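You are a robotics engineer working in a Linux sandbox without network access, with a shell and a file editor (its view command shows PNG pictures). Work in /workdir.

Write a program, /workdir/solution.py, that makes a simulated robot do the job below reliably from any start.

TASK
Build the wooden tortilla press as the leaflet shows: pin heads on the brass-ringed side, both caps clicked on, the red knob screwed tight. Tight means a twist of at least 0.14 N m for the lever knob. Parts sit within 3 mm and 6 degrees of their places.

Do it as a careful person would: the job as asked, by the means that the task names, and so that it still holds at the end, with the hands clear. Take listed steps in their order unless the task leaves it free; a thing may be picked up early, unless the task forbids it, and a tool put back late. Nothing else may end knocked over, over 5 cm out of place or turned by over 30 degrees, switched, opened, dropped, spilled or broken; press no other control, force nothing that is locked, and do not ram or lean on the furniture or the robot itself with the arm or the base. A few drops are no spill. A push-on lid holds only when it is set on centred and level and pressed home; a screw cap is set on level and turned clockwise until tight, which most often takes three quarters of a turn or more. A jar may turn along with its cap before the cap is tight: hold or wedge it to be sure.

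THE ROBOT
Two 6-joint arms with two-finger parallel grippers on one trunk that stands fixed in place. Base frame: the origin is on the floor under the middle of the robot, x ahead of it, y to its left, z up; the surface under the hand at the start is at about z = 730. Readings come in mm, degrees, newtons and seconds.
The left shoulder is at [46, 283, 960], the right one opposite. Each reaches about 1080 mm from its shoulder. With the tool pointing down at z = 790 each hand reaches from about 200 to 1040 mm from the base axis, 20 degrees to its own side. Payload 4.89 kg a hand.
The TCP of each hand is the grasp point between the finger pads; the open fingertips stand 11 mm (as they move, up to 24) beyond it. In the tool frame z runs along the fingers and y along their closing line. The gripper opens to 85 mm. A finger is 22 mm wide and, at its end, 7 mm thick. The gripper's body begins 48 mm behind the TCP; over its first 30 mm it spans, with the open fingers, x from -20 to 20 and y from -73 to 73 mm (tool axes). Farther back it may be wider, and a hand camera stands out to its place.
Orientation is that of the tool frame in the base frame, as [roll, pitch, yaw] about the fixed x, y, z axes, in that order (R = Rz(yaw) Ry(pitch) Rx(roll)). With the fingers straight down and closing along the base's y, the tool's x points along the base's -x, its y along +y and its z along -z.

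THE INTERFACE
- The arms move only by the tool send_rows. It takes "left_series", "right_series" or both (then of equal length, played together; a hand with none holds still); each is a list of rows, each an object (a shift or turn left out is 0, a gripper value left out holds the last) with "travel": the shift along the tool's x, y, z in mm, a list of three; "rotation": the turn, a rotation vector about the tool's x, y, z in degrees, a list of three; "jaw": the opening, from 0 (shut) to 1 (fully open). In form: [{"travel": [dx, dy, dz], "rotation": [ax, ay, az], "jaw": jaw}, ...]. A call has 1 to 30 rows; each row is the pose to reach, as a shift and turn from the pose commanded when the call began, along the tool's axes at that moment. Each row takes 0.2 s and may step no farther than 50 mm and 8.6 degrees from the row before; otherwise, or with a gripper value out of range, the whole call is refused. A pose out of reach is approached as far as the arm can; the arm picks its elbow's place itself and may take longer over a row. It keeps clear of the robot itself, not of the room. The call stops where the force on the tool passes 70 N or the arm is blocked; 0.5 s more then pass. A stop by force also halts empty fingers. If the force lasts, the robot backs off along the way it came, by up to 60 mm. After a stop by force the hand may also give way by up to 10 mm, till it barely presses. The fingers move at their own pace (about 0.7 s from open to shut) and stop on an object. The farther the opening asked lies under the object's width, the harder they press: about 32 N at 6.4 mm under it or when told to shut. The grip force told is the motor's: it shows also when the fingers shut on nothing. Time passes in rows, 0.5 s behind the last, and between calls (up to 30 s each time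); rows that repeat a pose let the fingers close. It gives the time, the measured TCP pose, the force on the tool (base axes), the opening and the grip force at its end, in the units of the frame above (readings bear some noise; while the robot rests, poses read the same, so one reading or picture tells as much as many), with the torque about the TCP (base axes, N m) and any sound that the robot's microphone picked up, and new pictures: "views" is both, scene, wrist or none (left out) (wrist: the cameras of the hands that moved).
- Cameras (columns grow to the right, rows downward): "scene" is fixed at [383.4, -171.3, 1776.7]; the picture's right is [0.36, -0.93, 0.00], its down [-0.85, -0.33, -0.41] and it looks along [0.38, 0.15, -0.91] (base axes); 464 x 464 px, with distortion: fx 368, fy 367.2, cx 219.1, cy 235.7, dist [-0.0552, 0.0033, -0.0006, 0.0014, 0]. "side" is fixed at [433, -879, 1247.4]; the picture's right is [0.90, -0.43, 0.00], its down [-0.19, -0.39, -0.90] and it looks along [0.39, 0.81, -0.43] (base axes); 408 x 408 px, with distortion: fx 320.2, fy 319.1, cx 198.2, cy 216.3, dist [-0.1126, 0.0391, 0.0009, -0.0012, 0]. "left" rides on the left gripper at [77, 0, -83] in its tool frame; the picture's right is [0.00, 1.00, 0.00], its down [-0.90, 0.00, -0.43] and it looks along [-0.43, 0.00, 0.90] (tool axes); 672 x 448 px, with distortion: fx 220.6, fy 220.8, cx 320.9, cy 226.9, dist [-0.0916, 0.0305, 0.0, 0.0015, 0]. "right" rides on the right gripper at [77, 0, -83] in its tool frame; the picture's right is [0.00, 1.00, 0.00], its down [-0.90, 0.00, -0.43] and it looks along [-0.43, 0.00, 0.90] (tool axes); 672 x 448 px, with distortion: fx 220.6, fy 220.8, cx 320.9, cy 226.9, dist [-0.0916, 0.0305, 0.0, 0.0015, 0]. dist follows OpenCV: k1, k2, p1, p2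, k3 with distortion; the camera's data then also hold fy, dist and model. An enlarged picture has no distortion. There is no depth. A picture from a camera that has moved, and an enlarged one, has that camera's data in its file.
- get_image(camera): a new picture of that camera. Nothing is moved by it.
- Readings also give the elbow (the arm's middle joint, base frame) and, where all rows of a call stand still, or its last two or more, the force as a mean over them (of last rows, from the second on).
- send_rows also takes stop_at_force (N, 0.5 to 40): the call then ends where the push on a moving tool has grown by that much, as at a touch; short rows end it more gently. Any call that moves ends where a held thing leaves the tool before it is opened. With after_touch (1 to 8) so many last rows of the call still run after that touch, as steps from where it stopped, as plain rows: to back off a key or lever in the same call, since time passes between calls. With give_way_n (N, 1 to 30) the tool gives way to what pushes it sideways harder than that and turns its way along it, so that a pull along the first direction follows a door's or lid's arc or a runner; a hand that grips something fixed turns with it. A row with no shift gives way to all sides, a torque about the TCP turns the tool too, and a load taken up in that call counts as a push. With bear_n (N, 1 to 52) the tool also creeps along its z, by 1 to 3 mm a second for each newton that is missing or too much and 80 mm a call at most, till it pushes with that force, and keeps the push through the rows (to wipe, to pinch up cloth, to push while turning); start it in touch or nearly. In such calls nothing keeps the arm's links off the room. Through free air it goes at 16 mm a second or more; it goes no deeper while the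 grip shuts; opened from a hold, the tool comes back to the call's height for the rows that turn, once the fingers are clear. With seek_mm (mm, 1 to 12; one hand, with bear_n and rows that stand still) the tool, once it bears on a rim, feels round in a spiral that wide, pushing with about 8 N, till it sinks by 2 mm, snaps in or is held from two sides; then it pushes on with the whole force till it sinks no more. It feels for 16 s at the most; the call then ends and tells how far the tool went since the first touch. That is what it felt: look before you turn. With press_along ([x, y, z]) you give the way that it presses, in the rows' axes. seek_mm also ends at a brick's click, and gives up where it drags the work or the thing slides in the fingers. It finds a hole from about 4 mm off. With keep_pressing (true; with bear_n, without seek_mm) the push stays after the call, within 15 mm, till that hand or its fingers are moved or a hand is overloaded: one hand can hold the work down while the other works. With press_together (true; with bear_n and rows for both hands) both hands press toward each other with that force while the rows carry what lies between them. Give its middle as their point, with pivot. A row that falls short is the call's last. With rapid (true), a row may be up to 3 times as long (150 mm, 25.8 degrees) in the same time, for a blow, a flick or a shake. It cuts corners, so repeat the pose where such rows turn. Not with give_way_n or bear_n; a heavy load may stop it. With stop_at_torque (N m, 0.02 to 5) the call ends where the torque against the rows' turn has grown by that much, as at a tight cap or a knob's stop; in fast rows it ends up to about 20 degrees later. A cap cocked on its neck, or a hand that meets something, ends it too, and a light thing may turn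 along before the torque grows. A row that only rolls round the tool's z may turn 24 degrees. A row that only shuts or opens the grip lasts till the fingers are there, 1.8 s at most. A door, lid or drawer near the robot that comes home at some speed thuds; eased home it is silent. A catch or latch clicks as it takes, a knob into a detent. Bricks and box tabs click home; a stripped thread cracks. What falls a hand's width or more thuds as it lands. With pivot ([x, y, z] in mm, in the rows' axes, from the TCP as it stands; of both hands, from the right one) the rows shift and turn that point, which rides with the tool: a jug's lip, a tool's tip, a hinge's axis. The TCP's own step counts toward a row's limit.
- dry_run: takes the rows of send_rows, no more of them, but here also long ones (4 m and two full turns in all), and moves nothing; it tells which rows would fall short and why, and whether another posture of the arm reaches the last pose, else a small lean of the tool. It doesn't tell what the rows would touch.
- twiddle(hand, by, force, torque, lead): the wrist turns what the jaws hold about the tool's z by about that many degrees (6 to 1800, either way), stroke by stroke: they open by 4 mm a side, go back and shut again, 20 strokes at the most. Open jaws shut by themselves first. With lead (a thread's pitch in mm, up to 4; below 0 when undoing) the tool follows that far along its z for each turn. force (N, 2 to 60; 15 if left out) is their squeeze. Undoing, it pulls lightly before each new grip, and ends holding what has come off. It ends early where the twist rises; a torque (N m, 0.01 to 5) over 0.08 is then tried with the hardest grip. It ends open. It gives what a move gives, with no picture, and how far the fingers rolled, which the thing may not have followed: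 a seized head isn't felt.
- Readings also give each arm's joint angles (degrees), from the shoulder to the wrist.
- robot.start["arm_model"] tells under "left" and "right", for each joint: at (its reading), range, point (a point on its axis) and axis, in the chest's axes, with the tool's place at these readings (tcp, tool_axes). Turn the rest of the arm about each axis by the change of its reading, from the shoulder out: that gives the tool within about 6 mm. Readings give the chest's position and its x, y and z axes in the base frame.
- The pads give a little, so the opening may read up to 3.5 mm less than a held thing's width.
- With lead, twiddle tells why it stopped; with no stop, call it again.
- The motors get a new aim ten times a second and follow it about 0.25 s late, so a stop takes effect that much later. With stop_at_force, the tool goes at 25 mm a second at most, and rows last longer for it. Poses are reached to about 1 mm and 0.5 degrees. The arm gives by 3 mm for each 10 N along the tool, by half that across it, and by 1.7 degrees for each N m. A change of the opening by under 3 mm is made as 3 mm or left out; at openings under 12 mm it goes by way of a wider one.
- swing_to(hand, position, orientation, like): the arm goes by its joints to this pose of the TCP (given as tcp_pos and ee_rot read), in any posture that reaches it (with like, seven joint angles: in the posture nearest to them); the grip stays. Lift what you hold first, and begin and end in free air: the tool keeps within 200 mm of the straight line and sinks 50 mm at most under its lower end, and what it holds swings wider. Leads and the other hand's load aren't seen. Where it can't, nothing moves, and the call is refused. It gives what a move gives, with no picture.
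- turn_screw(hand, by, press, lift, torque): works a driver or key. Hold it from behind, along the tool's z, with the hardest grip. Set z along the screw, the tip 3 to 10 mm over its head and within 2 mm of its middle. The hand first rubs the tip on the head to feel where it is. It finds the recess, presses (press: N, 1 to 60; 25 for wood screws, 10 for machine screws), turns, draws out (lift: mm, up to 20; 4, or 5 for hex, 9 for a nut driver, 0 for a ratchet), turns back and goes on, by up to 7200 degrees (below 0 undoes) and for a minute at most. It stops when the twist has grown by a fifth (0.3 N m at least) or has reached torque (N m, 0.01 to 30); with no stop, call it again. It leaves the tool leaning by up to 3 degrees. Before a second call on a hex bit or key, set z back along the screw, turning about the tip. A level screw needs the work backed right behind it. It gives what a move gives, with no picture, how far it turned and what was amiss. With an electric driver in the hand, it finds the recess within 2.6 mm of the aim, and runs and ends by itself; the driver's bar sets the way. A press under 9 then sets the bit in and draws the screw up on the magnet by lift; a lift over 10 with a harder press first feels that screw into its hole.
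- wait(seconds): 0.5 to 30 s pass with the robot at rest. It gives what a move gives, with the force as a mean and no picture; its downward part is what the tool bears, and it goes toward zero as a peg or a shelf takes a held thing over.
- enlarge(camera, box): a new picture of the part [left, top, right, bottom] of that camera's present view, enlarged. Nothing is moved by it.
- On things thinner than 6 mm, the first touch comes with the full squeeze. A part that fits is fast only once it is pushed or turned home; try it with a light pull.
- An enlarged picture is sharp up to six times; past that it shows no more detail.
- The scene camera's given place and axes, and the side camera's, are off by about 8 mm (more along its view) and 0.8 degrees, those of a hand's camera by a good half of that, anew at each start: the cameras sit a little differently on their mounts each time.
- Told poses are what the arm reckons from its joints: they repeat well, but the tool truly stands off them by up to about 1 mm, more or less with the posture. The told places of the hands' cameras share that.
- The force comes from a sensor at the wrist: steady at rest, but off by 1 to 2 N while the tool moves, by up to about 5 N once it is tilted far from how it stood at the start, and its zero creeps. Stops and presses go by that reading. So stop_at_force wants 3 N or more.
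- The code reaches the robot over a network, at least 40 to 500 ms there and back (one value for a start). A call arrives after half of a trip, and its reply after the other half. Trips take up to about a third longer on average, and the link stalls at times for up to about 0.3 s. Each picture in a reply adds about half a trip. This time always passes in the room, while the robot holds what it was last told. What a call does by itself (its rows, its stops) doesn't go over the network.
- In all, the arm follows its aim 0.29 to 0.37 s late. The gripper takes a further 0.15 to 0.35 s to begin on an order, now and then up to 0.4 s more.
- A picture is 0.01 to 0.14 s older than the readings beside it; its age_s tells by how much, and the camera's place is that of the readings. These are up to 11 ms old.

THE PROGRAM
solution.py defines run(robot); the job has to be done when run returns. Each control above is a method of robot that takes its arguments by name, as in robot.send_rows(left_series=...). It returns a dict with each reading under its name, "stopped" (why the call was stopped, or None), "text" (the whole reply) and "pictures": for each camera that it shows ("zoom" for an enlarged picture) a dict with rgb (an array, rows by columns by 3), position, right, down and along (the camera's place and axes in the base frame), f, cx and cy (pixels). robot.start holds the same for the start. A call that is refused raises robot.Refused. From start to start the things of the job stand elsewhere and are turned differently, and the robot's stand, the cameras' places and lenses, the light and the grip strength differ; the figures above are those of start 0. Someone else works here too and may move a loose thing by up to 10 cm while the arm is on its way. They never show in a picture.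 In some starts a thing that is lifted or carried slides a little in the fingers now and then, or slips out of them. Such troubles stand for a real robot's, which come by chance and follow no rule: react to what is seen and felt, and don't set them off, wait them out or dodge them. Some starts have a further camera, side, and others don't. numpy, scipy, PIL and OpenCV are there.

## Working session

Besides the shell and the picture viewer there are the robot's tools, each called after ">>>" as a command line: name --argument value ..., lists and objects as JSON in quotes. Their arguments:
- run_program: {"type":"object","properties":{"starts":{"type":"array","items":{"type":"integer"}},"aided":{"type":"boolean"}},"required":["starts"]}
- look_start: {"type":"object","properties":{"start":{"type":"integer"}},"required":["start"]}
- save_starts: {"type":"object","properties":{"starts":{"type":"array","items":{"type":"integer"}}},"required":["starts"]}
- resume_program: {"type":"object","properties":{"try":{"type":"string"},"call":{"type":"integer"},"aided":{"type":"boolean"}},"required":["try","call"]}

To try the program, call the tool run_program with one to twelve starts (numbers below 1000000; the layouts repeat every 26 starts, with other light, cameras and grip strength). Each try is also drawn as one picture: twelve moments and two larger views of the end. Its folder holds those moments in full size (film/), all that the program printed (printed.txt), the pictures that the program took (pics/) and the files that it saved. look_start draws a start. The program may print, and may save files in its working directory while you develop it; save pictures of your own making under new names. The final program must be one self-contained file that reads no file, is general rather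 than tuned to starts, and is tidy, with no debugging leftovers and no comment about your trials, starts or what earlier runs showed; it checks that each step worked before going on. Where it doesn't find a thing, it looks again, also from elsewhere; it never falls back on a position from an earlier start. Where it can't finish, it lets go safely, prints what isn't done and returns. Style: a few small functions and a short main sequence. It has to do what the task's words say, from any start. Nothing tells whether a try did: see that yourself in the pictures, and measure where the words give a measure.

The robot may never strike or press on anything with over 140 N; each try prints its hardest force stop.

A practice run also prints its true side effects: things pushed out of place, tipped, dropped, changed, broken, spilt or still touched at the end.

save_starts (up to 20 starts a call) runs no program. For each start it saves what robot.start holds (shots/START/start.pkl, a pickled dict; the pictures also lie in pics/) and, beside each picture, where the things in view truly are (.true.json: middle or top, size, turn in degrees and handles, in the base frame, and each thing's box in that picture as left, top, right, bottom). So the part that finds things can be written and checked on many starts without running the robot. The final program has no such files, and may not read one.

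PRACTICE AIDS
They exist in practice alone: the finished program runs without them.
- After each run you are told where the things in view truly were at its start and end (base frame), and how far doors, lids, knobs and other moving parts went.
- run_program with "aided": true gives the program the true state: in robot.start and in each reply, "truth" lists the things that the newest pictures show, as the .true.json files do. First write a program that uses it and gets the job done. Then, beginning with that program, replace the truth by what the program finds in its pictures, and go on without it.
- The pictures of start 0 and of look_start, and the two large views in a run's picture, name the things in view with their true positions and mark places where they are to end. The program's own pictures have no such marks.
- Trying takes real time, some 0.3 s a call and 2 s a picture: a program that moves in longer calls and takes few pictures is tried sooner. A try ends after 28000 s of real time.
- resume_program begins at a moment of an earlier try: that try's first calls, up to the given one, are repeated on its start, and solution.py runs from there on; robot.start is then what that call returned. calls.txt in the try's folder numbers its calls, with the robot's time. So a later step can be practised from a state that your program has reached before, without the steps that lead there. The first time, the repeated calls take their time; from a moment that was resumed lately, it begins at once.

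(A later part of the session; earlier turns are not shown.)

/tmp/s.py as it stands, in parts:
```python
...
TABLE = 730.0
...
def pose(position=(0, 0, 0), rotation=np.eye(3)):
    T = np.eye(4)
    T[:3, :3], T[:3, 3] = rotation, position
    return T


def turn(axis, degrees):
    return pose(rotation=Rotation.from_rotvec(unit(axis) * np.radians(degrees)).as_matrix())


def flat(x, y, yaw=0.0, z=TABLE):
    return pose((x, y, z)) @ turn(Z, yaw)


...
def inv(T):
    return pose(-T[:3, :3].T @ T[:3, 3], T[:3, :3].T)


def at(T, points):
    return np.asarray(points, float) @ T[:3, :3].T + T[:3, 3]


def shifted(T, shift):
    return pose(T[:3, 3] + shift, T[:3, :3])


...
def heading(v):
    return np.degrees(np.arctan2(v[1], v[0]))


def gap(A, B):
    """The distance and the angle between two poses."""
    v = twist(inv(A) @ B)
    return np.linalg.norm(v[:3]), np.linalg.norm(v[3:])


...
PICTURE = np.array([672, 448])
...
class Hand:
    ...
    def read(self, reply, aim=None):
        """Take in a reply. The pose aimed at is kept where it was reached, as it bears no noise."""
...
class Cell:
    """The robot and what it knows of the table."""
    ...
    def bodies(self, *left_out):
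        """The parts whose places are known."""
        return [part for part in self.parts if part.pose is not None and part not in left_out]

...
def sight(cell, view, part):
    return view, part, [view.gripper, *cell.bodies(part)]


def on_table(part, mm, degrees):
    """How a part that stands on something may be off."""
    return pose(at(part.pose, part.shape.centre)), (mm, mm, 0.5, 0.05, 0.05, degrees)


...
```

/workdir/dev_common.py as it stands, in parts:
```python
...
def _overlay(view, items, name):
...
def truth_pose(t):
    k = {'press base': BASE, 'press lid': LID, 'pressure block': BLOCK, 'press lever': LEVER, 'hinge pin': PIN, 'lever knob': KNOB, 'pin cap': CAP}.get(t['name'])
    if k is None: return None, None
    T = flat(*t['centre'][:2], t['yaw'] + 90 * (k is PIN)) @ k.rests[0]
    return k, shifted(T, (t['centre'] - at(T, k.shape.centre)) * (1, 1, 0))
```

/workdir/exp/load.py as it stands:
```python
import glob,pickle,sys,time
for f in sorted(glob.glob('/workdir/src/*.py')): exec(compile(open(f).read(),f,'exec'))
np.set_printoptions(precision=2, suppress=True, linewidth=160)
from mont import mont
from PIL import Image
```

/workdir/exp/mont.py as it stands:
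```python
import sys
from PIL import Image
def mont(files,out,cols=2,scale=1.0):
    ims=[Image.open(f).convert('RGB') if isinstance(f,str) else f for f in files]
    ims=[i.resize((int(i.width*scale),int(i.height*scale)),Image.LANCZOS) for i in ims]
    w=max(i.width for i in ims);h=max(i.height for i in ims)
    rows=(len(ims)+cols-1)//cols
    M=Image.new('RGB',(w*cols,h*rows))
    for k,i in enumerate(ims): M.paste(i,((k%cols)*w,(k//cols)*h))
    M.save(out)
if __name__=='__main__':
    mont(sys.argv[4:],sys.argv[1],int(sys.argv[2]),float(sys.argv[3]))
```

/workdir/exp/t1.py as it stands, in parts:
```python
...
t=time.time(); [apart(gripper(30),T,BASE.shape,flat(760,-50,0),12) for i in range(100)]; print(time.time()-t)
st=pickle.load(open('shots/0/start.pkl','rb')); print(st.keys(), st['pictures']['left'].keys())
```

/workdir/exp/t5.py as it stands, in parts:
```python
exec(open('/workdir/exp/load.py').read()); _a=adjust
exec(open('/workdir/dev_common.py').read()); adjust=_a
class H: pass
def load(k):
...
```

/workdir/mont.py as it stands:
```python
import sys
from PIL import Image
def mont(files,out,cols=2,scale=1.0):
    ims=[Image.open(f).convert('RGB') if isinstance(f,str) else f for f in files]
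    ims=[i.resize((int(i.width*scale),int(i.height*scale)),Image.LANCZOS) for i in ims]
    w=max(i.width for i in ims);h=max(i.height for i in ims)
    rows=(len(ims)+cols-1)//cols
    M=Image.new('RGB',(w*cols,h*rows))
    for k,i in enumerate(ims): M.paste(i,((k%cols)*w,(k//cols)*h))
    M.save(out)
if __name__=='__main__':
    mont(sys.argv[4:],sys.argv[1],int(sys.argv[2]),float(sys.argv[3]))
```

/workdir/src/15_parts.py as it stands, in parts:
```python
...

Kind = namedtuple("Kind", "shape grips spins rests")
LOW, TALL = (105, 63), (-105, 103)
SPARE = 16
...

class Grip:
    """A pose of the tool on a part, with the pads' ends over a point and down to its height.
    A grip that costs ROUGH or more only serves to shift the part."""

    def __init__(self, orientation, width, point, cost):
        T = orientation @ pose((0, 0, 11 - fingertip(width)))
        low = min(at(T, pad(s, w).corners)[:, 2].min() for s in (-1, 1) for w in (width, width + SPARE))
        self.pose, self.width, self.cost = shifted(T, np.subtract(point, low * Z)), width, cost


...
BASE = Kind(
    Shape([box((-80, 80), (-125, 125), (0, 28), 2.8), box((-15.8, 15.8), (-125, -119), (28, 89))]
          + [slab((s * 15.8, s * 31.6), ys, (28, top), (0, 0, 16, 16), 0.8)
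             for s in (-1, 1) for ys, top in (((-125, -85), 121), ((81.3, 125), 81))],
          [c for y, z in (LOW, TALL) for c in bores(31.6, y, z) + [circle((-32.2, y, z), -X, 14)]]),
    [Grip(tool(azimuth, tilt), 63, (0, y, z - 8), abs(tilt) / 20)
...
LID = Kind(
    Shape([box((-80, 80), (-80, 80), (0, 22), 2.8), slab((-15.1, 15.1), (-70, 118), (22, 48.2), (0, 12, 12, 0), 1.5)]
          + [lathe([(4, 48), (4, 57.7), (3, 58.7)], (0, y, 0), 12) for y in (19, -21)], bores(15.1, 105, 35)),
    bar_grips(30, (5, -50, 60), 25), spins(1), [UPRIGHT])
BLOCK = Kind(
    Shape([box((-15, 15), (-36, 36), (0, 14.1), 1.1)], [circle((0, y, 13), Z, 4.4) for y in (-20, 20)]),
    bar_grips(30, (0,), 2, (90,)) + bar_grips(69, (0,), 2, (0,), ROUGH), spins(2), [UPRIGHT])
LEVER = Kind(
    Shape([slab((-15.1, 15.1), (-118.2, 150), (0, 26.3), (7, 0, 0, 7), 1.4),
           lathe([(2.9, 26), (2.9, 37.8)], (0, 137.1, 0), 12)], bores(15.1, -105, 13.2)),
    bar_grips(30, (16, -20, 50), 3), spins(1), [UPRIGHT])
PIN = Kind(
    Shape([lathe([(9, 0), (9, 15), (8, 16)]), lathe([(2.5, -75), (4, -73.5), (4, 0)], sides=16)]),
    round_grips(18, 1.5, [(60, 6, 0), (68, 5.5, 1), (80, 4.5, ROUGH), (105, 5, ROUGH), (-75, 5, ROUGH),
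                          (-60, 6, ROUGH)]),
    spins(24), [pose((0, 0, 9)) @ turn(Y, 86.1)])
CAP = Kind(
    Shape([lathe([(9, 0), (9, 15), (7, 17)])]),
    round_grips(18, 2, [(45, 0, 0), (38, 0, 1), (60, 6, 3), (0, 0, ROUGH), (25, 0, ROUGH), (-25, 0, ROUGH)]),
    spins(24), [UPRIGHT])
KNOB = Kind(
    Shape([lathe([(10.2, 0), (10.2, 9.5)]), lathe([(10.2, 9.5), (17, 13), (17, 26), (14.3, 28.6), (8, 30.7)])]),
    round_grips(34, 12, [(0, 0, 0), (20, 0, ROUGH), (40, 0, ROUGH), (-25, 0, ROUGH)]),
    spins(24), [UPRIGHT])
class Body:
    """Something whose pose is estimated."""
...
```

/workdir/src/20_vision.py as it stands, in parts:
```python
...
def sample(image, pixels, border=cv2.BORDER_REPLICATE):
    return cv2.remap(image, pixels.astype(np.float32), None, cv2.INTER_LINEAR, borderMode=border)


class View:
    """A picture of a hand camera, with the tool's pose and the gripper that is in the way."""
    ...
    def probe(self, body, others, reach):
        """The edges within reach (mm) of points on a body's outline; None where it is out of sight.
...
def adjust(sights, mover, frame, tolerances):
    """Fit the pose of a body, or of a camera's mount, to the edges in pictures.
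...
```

```bash
cd /workdir; cat > src/45_find.py <<'E'
# ---------------------------------------------------------------- finding

STEP = 2.5
GRID = np.stack(np.meshgrid(np.arange(520, 1250, STEP), np.arange(-720, 560, STEP), indexing="ij"), 2)
GREEN, BROWN, YELLOW, RED, BLACK, STEEL, SEEN = range(7)
LOOKS = {BASE: (BROWN, 28, 72), LID: (BROWN, 22, 72), LEVER: (YELLOW, 24, 90), BLOCK: (YELLOW, 13, 36),
         KNOB: (RED, 22, 1), CAP: (BLACK, 11, 1), PIN: (STEEL, 6, 72)}


def overhead(view, image, height=0.0):
    """What an image of the view holds for each cell of the table, at a height over it."""
    points = np.c_[GRID.reshape(-1, 2), np.full(GRID.size // 2, TABLE + height)]
    return sample(image, view.pixels(points).reshape(GRID.shape), cv2.BORDER_CONSTANT)


def silhouette(view, bodies, grow):
    mask = np.zeros(PICTURE[::-1], np.uint8)
    for body in bodies:
        for solid in body.shape.solids:
            pixels = view.pixels(at(body.pose, solid.corners)).clip(-9999, 9999).round().astype(np.int32)
            cv2.fillConvexPoly(mask, cv2.convexHull(pixels), 1)
    return cv2.dilate(mask, np.ones((2 * grow + 1,) * 2, np.uint8)) > 0


def colours(view):
    """For each pixel, which of the colours it has. The table's green sets the white balance."""
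    seen = ~silhouette(view, [view.gripper], 6)
    middle = (abs(GRID[..., 0] - 830) < 150) & (abs(GRID[..., 1] + 100) < 480)
    middle &= overhead(view, seen.astype(np.float32)) > 0.99
    rgb = cv2.GaussianBlur(view.picture["rgb"].astype(np.float32), (0, 0), 0.6) + 1
    tints = overhead(view, rgb / rgb[..., 1:2])[middle]
    rgb *= (0.76, 1, 0.89) / np.median(tints[tints[:, 0] <= np.median(tints[:, 0])], axis=0)
    hue, rich, light = cv2.split(cv2.cvtColor(rgb.astype(np.float32), cv2.COLOR_RGB2HSV))
    hue = (hue + 60) % 360 - 60
    around = light / cv2.medianBlur(light.clip(1, 255).astype(np.uint8), 41)
    plain = (abs(around - 1) < 0.15) | (rich > 0.16)
    maps = [(abs(hue - 150) < 45) & (rich > 0.07) & (around > 0.65) & plain,
            (abs(hue - 17) < 14) & (rich > 0.25), (abs(hue - 48) < 17) & (rich > 0.16),
            (abs(hue + 4) < 15) & (rich > 0.4), (around < 0.65) & (rich < 0.25),
            (around > 1.13) & (rich < 0.16), seen]
    return (np.dstack(maps) & seen[..., None]).astype(np.float32)


def footprint(shape, T, grow=0):
    """The cells that a shape covers, around the place under its middle."""
    half = int(shape.radius / STEP) + 7
    mask = np.zeros((2 * half + 1,) * 2, np.uint8)
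    for solid in shape.solids:
        cells = at(T, solid.corners)[:, 1::-1] - at(T, shape.centre)[1::-1]
        cv2.fillConvexPoly(mask, cv2.convexHull(((cells / STEP + half) * 16).astype(np.int32)), 1, shift=4)
    return cv2.dilate(mask, np.ones((2 * grow + 1,) * 2, np.uint8)).astype(np.float32)


def candidates(cell, part, maps):
    """Places where a patch of the part's colour and form lies on the table: (score, pose), best first."""
    colour, height, turns = LOOKS[part.kind]
    total = sum(overhead(view, image * ~silhouette(view, cell.bodies(part), 2)[..., None], height)
                for view, image in maps)
    own, green, seen = total[..., colour] * cell.top, total[..., GREEN], total[..., SEEN]
    inside = own / (seen + 0.1) if colour in (BLACK, STEEL) else (own - green) / (own + green + 0.1)
    outside = (green - 2 * own) / (seen + 0.1)
    poses, scores = [flat(0, 0, 360 * k / turns) @ rest for rest in part.kind.rests for k in range(turns)], []
    for T in poses:
        body, ring = footprint(part.shape, T), footprint(part.shape, T, 5) - footprint(part.shape, T, 2)
        scores.append(cv2.filter2D(inside, -1, body / body.sum()) + cv2.filter2D(outside, -1, 0.4 * ring / ring.sum()))
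    best, which, found = np.max(scores, 0) * cell.top, np.argmax(scores, 0), []
    for _ in range(3):
        spot = np.unravel_index(best.argmax(), best.shape)
        T = poses[which[spot]]
        found.append((best[spot], shifted(T, np.r_[GRID[spot] - at(T, part.shape.centre)[:2], 0])))
        best[np.linalg.norm(GRID - GRID[spot], axis=2) < 0.5 * part.shape.radius + 10] = 0
    return found


def chart_table(cell, maps):
    """Find the table's top, and its near edge."""
    green = sum(overhead(view, image[..., GREEN]) for view, image in maps) > 0.5
    green = cv2.morphologyEx(green.astype(np.uint8), cv2.MORPH_OPEN, np.ones((3, 3), np.uint8)) > 0
    rows = np.flatnonzero(green.sum(1) * STEP > 450)
    columns = np.flatnonzero(green[rows[0]:rows[0] + 120].sum(0) * STEP > 80)
    cell.edge, cell.top = GRID[rows[0], 0, 0], np.zeros(green.shape, bool)
    cell.top[rows[0] + 1:, columns[0] + 4:columns[-1] - 3] = True
    return green
E
python - <<'E'
s=open('/workdir/src/15_parts.py').read()
s=s.replace('''Kind = namedtuple("Kind", "shape grips spins rests")\n''','')
s=s.replace('''class Grip:''','''class Kind:
    """A shape, the grips on it, the turns that leave it as it is, and the ways it rests on the table."""

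    def __init__(self, shape, grips, spins, rests):
        self.shape, self.grips, self.spins, self.rests = shape, grips, spins, rests


class Grip:''')
open('/workdir/src/15_parts.py','w').write(s)
E
cat > exp/t7.py <<'E'
exec(open('/workdir/exp/load.py').read())
M=pickle.load(open('exp/t5.pkl','rb')); ims=[]
pal=np.array([(0,120,0),(160,70,20),(230,230,0),(255,0,80),(0,0,255),(255,255,255),(40,40,40)])
for k,ii in ((2,(2,3)),(37,(0,1)),(5,(0,3))):
    L=[l for l in pickle.load(open(f'runs/006_start{k}/log.pkl','rb'))['log'] if l['tag']=='survey']
    for i in ii:
        l=L[i]; v=View(l,Body(None,M[k][0][l['side']]),l['w']); c=colours(v)
        ims+=[Image.fromarray(l['rgb']),Image.fromarray((c@pal).clip(0,255).astype(np.uint8))]
mont(ims,'v/a.png',4,.75)
E
time python exp/t7.py
```

```text
real	0m2.078s
user	0m1.888s
sys	0m0.172s
```

View /workdir/v/a.png

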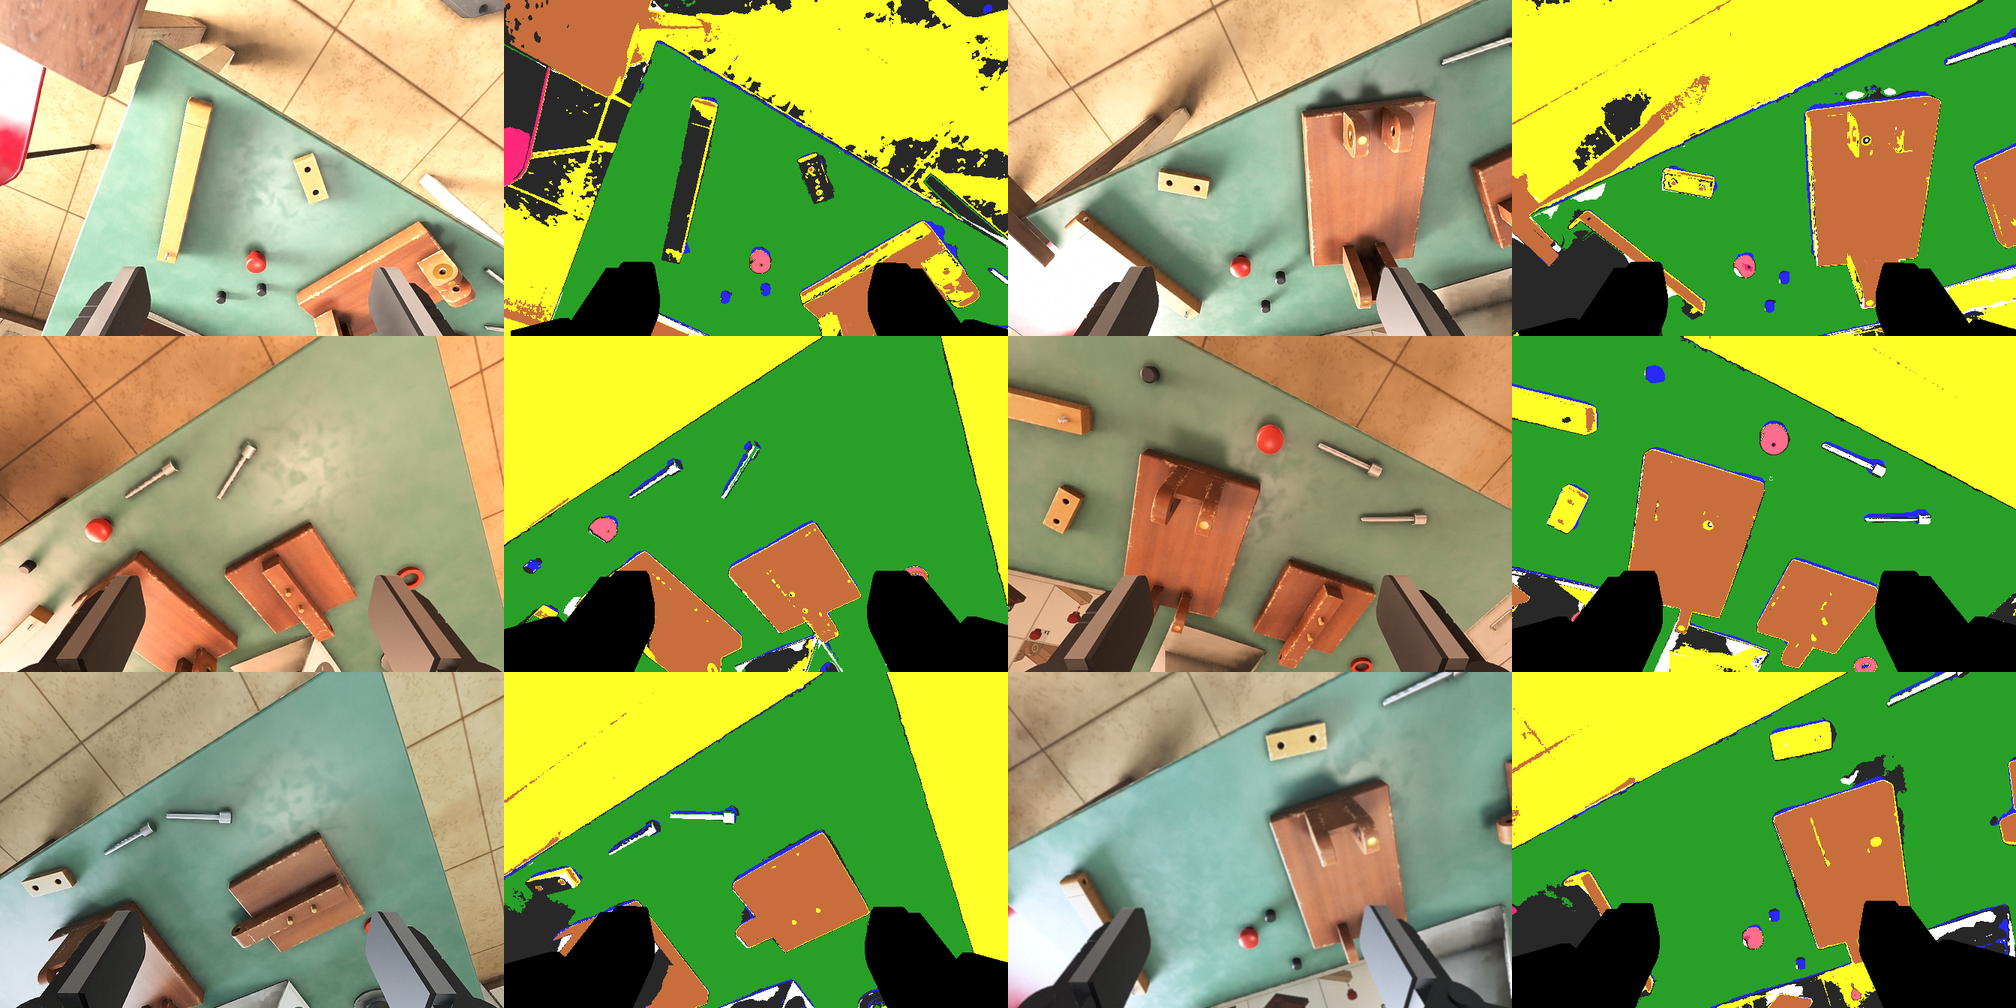

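```bash
cd /workdir; python - <<'E'
s=open('/workdir/src/45_find.py').read()
s=s.replace("(abs(hue - 48) < 17) & (rich > 0.16)","(abs(hue - 61) < 30) & (rich > 0.14)")
s+='''

def locate(cell, part, maps):
    """Set the part's pose to the one that best suits the views, or to None."""
    best = (0.95, None)
    for (score, T), flip in product(candidates(cell, part, maps), (0, 180)):
        if score + 1 < best[0] or flip and len(part.kind.spins) > 1 and part.kind is not PIN:
            continue
        middle = pose(at(T, part.shape.centre))
        part.pose = start = middle @ turn(Z, flip) @ inv(middle) @ T
        shown = [(view.probe(*sight(cell, view, part)[1:], 1), view) for view, _ in maps]
        shown = sorted(((probe.weights.sum(), view) for probe, view in shown if probe), key=lambda item: -item[0])
        fits = []
        for _, view in shown[:2]:
            part.pose = start
            fits.append((adjust([sight(cell, view, part)], part, *on_table(part, 4, 3)), part.pose))
        if fits and score + np.mean([support for support, _ in fits]) > best[0]:
            best = (score + np.mean([support for support, _ in fits]), max(fits, key=lambda fit: fit[0])[1])
        DBG.append((part.name,round(score,2),flip,start[:2,3].round(),np.round([f[0] for f in fits],2)))
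    part.pose = best[1]
DBG=[]
'''
open('/workdir/src/45_find.py','w').write(s)
E
cat > exp/t8.py <<'E'
exec(open('/workdir/exp/load.py').read())
M=pickle.load(open('exp/t5.pkl','rb'))
for k in map(int,sys.argv[1:]):
    d=pickle.load(open(f'runs/006_start{k}/log.pkl','rb')); t0=time.time()
    class R: start=pickle.load(open(f'shots/0/start.pkl','rb'))
    cell=Cell(R); V=[View(l,Body(None,M[k][0][l['side']]),l['w']) for l in d['log'] if l['tag']=='survey']
    maps=[(v,colours(v)) for v in V]; chart_table(cell,maps); print('start',k,'edge',cell.edge)
    kinds={p.name:p.kind for p in cell.parts}
    for p in sorted(cell.parts,key=lambda p:list(LOOKS).index(p.kind)):
        DBG.clear(); locate(cell,p,maps)
        tr=[T for n,T in M[k][1].items() if kinds[n] is p.kind]
        e=None if p.pose is None or not tr else min(((np.linalg.norm((T-p.pose)[:3,3]),min(gap(T,p.pose@s)[1] for s in p.kind.spins)) for T in tr))
        print('  ',p.name,e and np.round(e,1),'BAD' if e is None or e[0]>5 or e[1]>9 else '',*[f"{d[1]:.2f}{'f' if d[2] else ''}{d[4]}" for d in DBG])
    print(time.time()-t0)
E
python exp/t8.py 0 1 2 4 5 6 9 33 37 38
```

```text
start 0 edge 610.0
   base [2.  0.2]  1.08[0.71 0.74] 1.08f[0.94 0.88]
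   lid [1.2 0.4]  1.18[0.96 0.89] 1.18f[0.66 0.5 ]
   lever [1.3 0.5]  1.13[0.87 0.9 ] 1.13f[0.94 0.98]
   block [3.4 0.5]  1.31[0.89 0.95]
   knob [2. 1.]  1.30[1.   0.91]
   lid cap [1.7 4. ]  1.23[1. 1.]
   lever cap [2.4 7. ]  1.12[0.9  0.91]
   lid pin [696.6  17.7] BAD 0.94[0.56 0.64] 0.94f[0.74 0.73] 0.85[0.31 0.37] 0.85f[0.21 0.44] 0.81[0.34 0.38] 0.81f[0.39 0.45]
   lever pin [ 7.1 14.1] BAD 0.85[0.31 0.37] 0.85f[0.21 0.44] 0.81[0.34 0.38] 0.81f[0.39 0.45] 0.81[0.54 0.78] 0.81f[0.59 0.57]
9.217741012573242
start 1 edge 660.0
   base [2.2 0.6]  1.00[0.88 0.87] 1.00f[0.79 0.88]
   lid [3.9 0.7]  1.10[0.93 0.93] 1.10f[0.62 0.7 ]
   lever [2.8 0.4]  0.85[0.88 0.89] 0.85f[0.94 0.97]
   block [1.1 0.5]  1.22[0.96 0.9 ]
   knob [2.7 6. ]  1.21[0.81 0.89]
   lid cap [1.3 6. ]  1.16[1.   0.78] 1.13[0.89 0.58]
   lever cap [2.1 7. ]  1.13[0.89 0.58]
   lid pin [ 2.7 11.1] BAD 0.81[0.57 0.71] 0.81f[0.56 0.61] 0.77[0.69 0.66] 0.77f[0.61 0.49] 0.64[0.32] 0.64f[0.5]
   lever pin [ 4.8 14.9] BAD 0.77[0.69 0.66] 0.77f[0.61 0.49] 0.64[0.32] 0.64f[0.5] 0.62[0.39 0.42] 0.62f[0.36 0.33]
8.40797209739685
start 2 edge 662.5
   base [0.6 0.2]  1.14[0.94 0.78] 1.14f[0.71 0.69]
   lid [4.8 0. ]  1.10[0.93 0.98] 1.10f[0.65 0.7 ]
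   lever [1.2 0.6]  0.99[0.91 0.71] 0.99f[0.96 0.79]
   block [0.9 0.3]  1.23[1.   0.92]
   knob [1. 2.]  1.17[0.81 0.87]
   lid cap [1.3 7. ]  1.11[0.67 0.58] 1.09[0.5  0.77] 0.75[0.38 0.54]
   lever cap [0.6 5. ]  1.09[0.5  0.77] 0.75[0.38 0.54]
   lid pin [616.9  12.3] BAD 0.95[0.57] 0.95f[0.91] 0.92[0.4  0.52] 0.92f[0.43 0.25]
   lever pin [10.7 12.9] BAD 0.92[0.4  0.52] 0.92f[0.43 0.25] 0.84[0.75 0.89] 0.84f[0.66 0.53] 0.70[0.26 0.  ] 0.70f[0.32 0.  ]
8.826293468475342
start 4 edge 660.0
   base [2.  0.3]  1.14[0.95 0.94] 1.14f[0.73 0.76]
   lid [0.3 0.6]  1.13[0.89 0.88] 1.13f[0.58 0.65]
   lever [31.8  0.3] BAD 0.69[0.49 0.56] 0.69f[0.59 0.52] 0.38[0.4 0.4] 0.38f[0.38 0.36] 0.33[0.48 0.41] 0.33f[0.54 0.44]
   block [1.9 0.8]  1.21[0.91 0.95]
   knob [3.1 4. ]  1.20[0.97 1.  ]
   lid cap [2.2 1. ]  1.12[0.88 0.9 ]
   lever cap [483.8   1. ] BAD 0.62[0.24 0.38] 0.57[0.61 0.47] 0.52[0.65]
   lid pin [665.8 171.2] BAD 0.99[0.42] 0.99f[0.4] 0.97[0.59 0.61] 0.97f[0.89 0.71] 0.83[0.82 0.92] 0.83f[0.68 0.62]
   lever pin [ 6.9 12.8] BAD 0.99[0.42] 0.99f[0.4] 0.83[0.82 0.92] 0.83f[0.68 0.62] 0.80[0.35 0.42] 0.80f[0.38 0.54]
8.87746286392212
start 5 edge 610.0
   base [3.1 0.4]  1.02[0.91 0.86] 1.02f[0.75 0.86]
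   lid [3.4 0.1]  1.17[0.91 0.92] 1.17f[0.69 0.66]
   lever [1.9 0.5]  1.17[0.91 0.71] 1.17f[0.99 0.7 ]
   block [2.5 0.6]  1.24[0.98 0.88]
   knob [3.3 3. ]  1.17[0.7  0.78]
   lid cap [4.1 5. ]  1.20[0.86 0.65] 1.10[0.86 0.64]
   lever cap [5.2 7. ] BAD 1.10[0.86 0.64]
   lid pin [ 3.  12.8] BAD 0.90[0.92 0.69] 0.90f[0.66 0.64] 0.80[0.71 0.75] 0.80f[0.72 0.47]
   lever pin [ 5.5 14.4] BAD 0.80[0.71 0.75] 0.80f[0.72 0.47] 0.69[0.27 0.27] 0.69f[0.44 0.43] 0.65[0.43 0.56] 0.65f[0.55 0.59]
8.760236740112305
start 6 edge 660.0
   base [2.1 0.2]  1.06[0.86 0.82] 1.06f[0.61 0.74]
   lid [3.1 0.3]  1.14[0.84 0.72] 1.14f[0.6  0.64]
   lever [ 42.5 179.5] BAD 1.08[0.84 0.71] 1.08f[0.86 0.83]
   block [2.1 0.2]  1.22[0.81 0.81]
   knob [5.4 5. ] BAD 1.10[0.76 0.67]
   lid cap [2.8 1. ]  1.18[0.71 0.63] 0.98[0.97 0.66]
   lever cap [2. 7.]  0.98[0.97 0.66]
   lid pin [491.4  57. ] BAD 0.90[0.61 0.68] 0.90f[0.6  0.35] 0.81[0.72 0.54] 0.81f[0.48 0.56] 0.81[0.52 0.74] 0.81f[0.86 0.54]
   lever pin [ 6.1 14.8] BAD 0.81[0.72 0.54] 0.81f[0.48 0.56] 0.75[0.86 0.77] 0.75f[0.51 0.69] 0.71[0.47] 0.71f[0.49]
8.60236382484436
start 9 edge 610.0
   base [0.7 0.1]  1.07[0.73 0.75] 1.07f[0.82 0.86]
   lid [5.1 0.3] BAD 1.15[0.75 0.83] 1.15f[0.52 0.5 ]
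   lever [0.5 0.3]  0.66[0.85 0.79] 0.66f[0.92 0.84]
   block [0.5 1. ]  1.24[0.97 0.97]
   knob [2.2 7.1]  1.21[0.84 1.  ]
   lid cap [1.6 1. ]  1.17[0.87 0.88]
   lever cap [0.9 2. ]  0.82[0.9  0.98]
   lid pin [ 4.  13.4] BAD 0.79[0.83 0.69] 0.79f[0.59 0.62] 0.70[0.37 0.68] 0.70f[0.72 0.92] 0.70[0.67 0.75] 0.70f[0.51 0.65]
   lever pin [671.1 157.6] BAD 0.70[0.37 0.68] 0.70f[0.72 0.92] 0.70[0.67 0.75] 0.70f[0.51 0.65] 0.66[0.57 0.53] 0.66f[0.77 0.74]
9.061309814453125
start 33 edge 610.0
   base [0.9 0.4]  1.04[0.77 0.74] 1.04f[0.86 0.89]
   lid [3.1 0.5]  1.13[0.85 0.88] 1.13f[0.61 0.6 ]
   lever [1.8 0.6]  1.14[0.89 0.91] 1.14f[0.96 0.99]
   block [3.3 0.3]  1.23[0.89 0.94]
   knob [1.9 1. ]  1.14[0.93]
   lid cap [1. 0.]  1.14[1. 1.]
   lever cap [1.7 7. ]  1.11[0.66 0.61]
   lid pin [700.1 149.8] BAD 0.92[0.55 0.25] 0.92f[0.69 0.8 ] 0.84[0.85 0.69] 0.84f[0.62 0.66] 0.78[0.7  0.64] 0.78f[0.63 0.6 ]
   lever pin [ 3.9 13.2] BAD 0.84[0.85 0.69] 0.84f[0.62 0.66] 0.78[0.7  0.64] 0.78f[0.63 0.6 ] 0.75[0.49 0.5 ] 0.75f[0.6 0.5]
8.719622611999512
start 37 edge 610.0
   base [1.2 0.2]  1.05[0.79 0.78] 1.05f[0.93 0.92]
   lid [2.9 0.1]  1.15[0.93 0.93] 1.15f[0.64 0.62]
   lever [1.8 0.5]  1.24[0.93 0.96] 1.24f[0.98 0.97]
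   block [1.6 0.2]  1.23[0.98 0.94]
   knob [1.7 4. ]  1.18[0.91 0.96]
   lid cap [1.9 2. ]  1.17[0.98 0.86] 1.12[0.93 0.96]
   lever cap [0.8 1. ]  1.12[0.93 0.96]
   lid pin [496.4  80.4] BAD 1.01[0.32 0.21] 1.01f[0.39 0.45] 0.92[0.46 0.43] 0.92f[0.36 0.39] 0.79[0.62 0.53] 0.79f[0.52 0.6 ]
   lever pin [477.9   6.8] BAD 0.79[0.62 0.53] 0.79f[0.52 0.6 ] 0.76[0.69 0.88] 0.76f[0.81 0.75] 0.68[0.75 0.77] 0.68f[0.46 0.64]
8.709326982498169
start 38 edge 610.0
   base [2.1 0.2]  1.09[0.92 0.94] 1.09f[0.63 0.73]
   lid [1.8 0.4]  1.15[0.9  0.92] 1.15f[0.61 0.63]
   lever [2.4 0.2]  1.13[0.91 0.84] 1.13f[0.97 0.93]
   block [2.7 0.7]  1.24[0.98 1.  ]
   knob [1.6 6. ]  1.19[0.94 0.92]
   lid cap [1.7 4. ]  1.17[1.  0.9] 1.16[1.   0.86]
   lever cap [2. 5.]  1.16[1.   0.86]
   lid pin [684.9 168.7] BAD 0.82[0.7  0.63] 0.82f[0.61 0.37] 0.80[0.64 0.7 ] 0.80f[0.66 0.51] 0.76[0.52 0.42] 0.76f[0.8  0.88]
   lever pin [ 4.8 14.4] BAD 0.82[0.7  0.63] 0.82f[0.61 0.37] 0.80[0.64 0.7 ] 0.80f[0.66 0.51] 0.75[0.53 0.49] 0.75f[0.74 0.7 ]
8.5299813747406
```

```bash
cd /workdir; python - <<'E'
s=open('/workdir/src/45_find.py').read()
s=s.replace("(around > 1.13) & (rich < 0.16), seen]","(abs(around - 0.94) > 0.19) & (rich < 0.2), seen]")
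s=s.replace('''    inside = own / (seen + 0.1) if colour in (BLACK, STEEL) else (own - green) / (own + green + 0.1)
    outside = (green - 2 * own) / (seen + 0.1)
''','''    inside = own / (seen + 0.1) if colour in (BLACK, STEEL) else (own - green) / (own + green + 0.1)
    outside = (2 * green - seen if colour in (RED, BLACK, STEEL) else green - 2 * own) / (seen + 0.1)
''')
open('/workdir/src/45_find.py','w').write(s)
E
cat > exp/t9.py <<'E'
exec(open('/workdir/exp/load.py').read()); _a=adjust
exec(open('/workdir/dev_common.py').read()); adjust=_a
M=pickle.load(open('exp/t5.pkl','rb')); ims=[]
for k in (1,5):
    d=pickle.load(open(f'runs/006_start{k}/log.pkl','rb'))
    class R: start=pickle.load(open(f'shots/0/start.pkl','rb'))
    cell=Cell(R); V=[View(l,Body(None,M[k][0][l['side']]),l['w']) for l in d['log'] if l['tag']=='survey']
    maps=[(v,colours(v)) for v in V]; chart_table(cell,maps)
    for p in sorted(cell.parts,key=lambda p:list(LOOKS).index(p.kind)): locate(cell,p,maps)
    _overlay(V[0],[(p,[],(0,0,255)) for p in cell.bodies()]+[(Body(PIN.shape,M[k][1][n]),[],(255,255,0)) for n in('lid pin','lever pin')],'v/t.png')
    ims.append(Image.open('v/t.png').copy().crop((100,100,500,330)))
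    print([heading(p.pose[:3,2]) for p in cell.parts if p.kind is PIN],[t for t in d['truth'] if t['name']=='hinge pin'])
mont(ims,'v/a.png',1,3)
E
time python exp/t9.py
```

```text
[np.float64(87.11189509220776), np.float64(-87.57693884068149)] [{'name': 'hinge pin', 'centre': [707.0, 124.0, 737.0], 'size': [18.0, 18.0, 91.0], 'yaw': 12.0, 'tilt': 94, 'foot_top_z': [723.0, 751.0]}, {'name': 'hinge pin', 'centre': [803.0, 198.0, 737.0], 'size': [18.0, 18.0, 91.0], 'yaw': 16.0, 'tilt': 94, 'foot_top_z': [723.0, 751.0]}]
[np.float64(59.84583219198379), np.float64(88.58542150360284)] [{'name': 'hinge pin', 'centre': [660.0, 52.0, 737.0], 'size': [18.0, 18.0, 91.0], 'yaw': 13.0, 'tilt': 94, 'foot_top_z': [723.0, 751.0]}, {'name': 'hinge pin', 'centre': [682.0, 160.0, 737.0], 'size': [18.0, 18.0, 91.0], 'yaw': -17.0, 'tilt': 94, 'foot_top_z': [723.0, 751.0]}]
real	0m19.983s
user	0m22.090s
sys	0m0.899s
```

View /workdir/v/a.png

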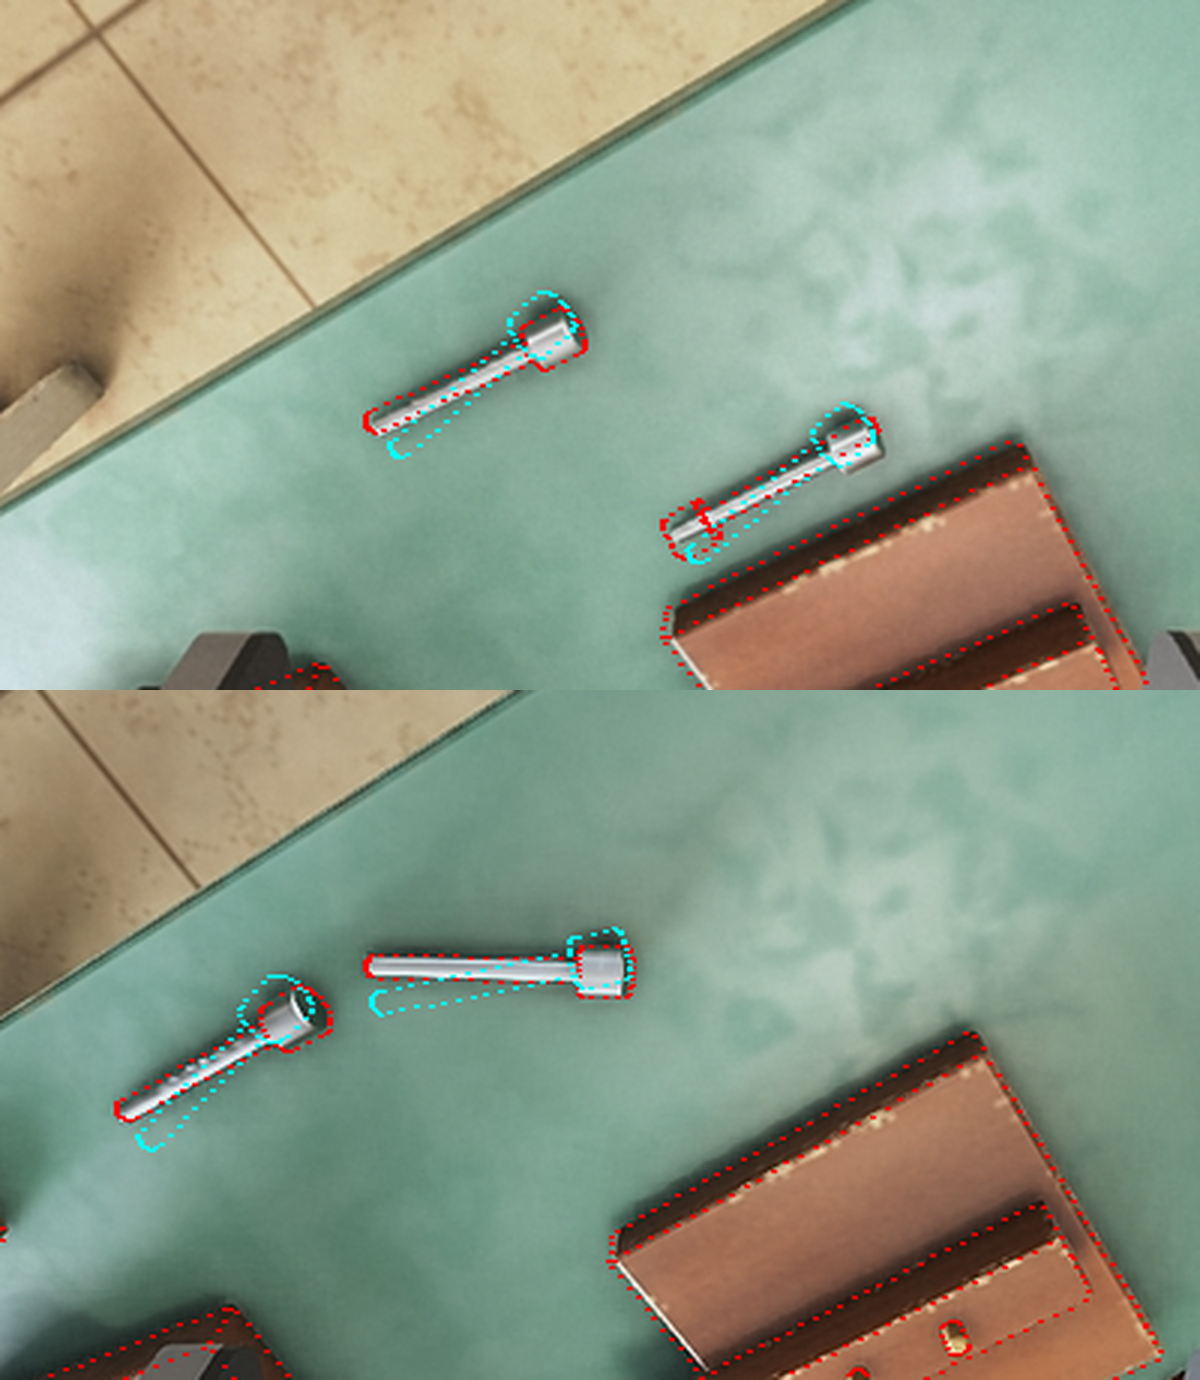

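```bash
cd /workdir; python - <<'E'
from mont import mont
import os,pickle
from PIL import Image
f=[p for k in (4,30,56,1,27,53) for p in [f'shots/{k}/pics/000_side.png'] if os.path.exists(p)][:2]
L=[l for l in pickle.load(open('runs/006_start4/log.pkl','rb'))['log'] if l['tag']=='wide']
mont([Image.open(x).resize((672,672)).crop((0,100,672,548)) for x in f]+[Image.fromarray(l['rgb']) for l in L[2:]],'v/a.png',2,1.2)
E
python - <<'E'
import json
for k in (4,1,2):
  for t in json.load(open(f'/workdir/shots/{k}/pics/000_scene.true.json'))['things']:
    if t['name'].split()[-1] not in('base','lid','block','lever','pin','knob','cap'): print(k,t)
E
```

```text
4 {'name': 'domino box', 'centre': [450.0, -730.0, 775.0], 'size': [190.0, 70.0, 50.0], 'yaw': 4.0, 'tilt': 0, 'foot_top_z': [750.0, 800.0]}
```

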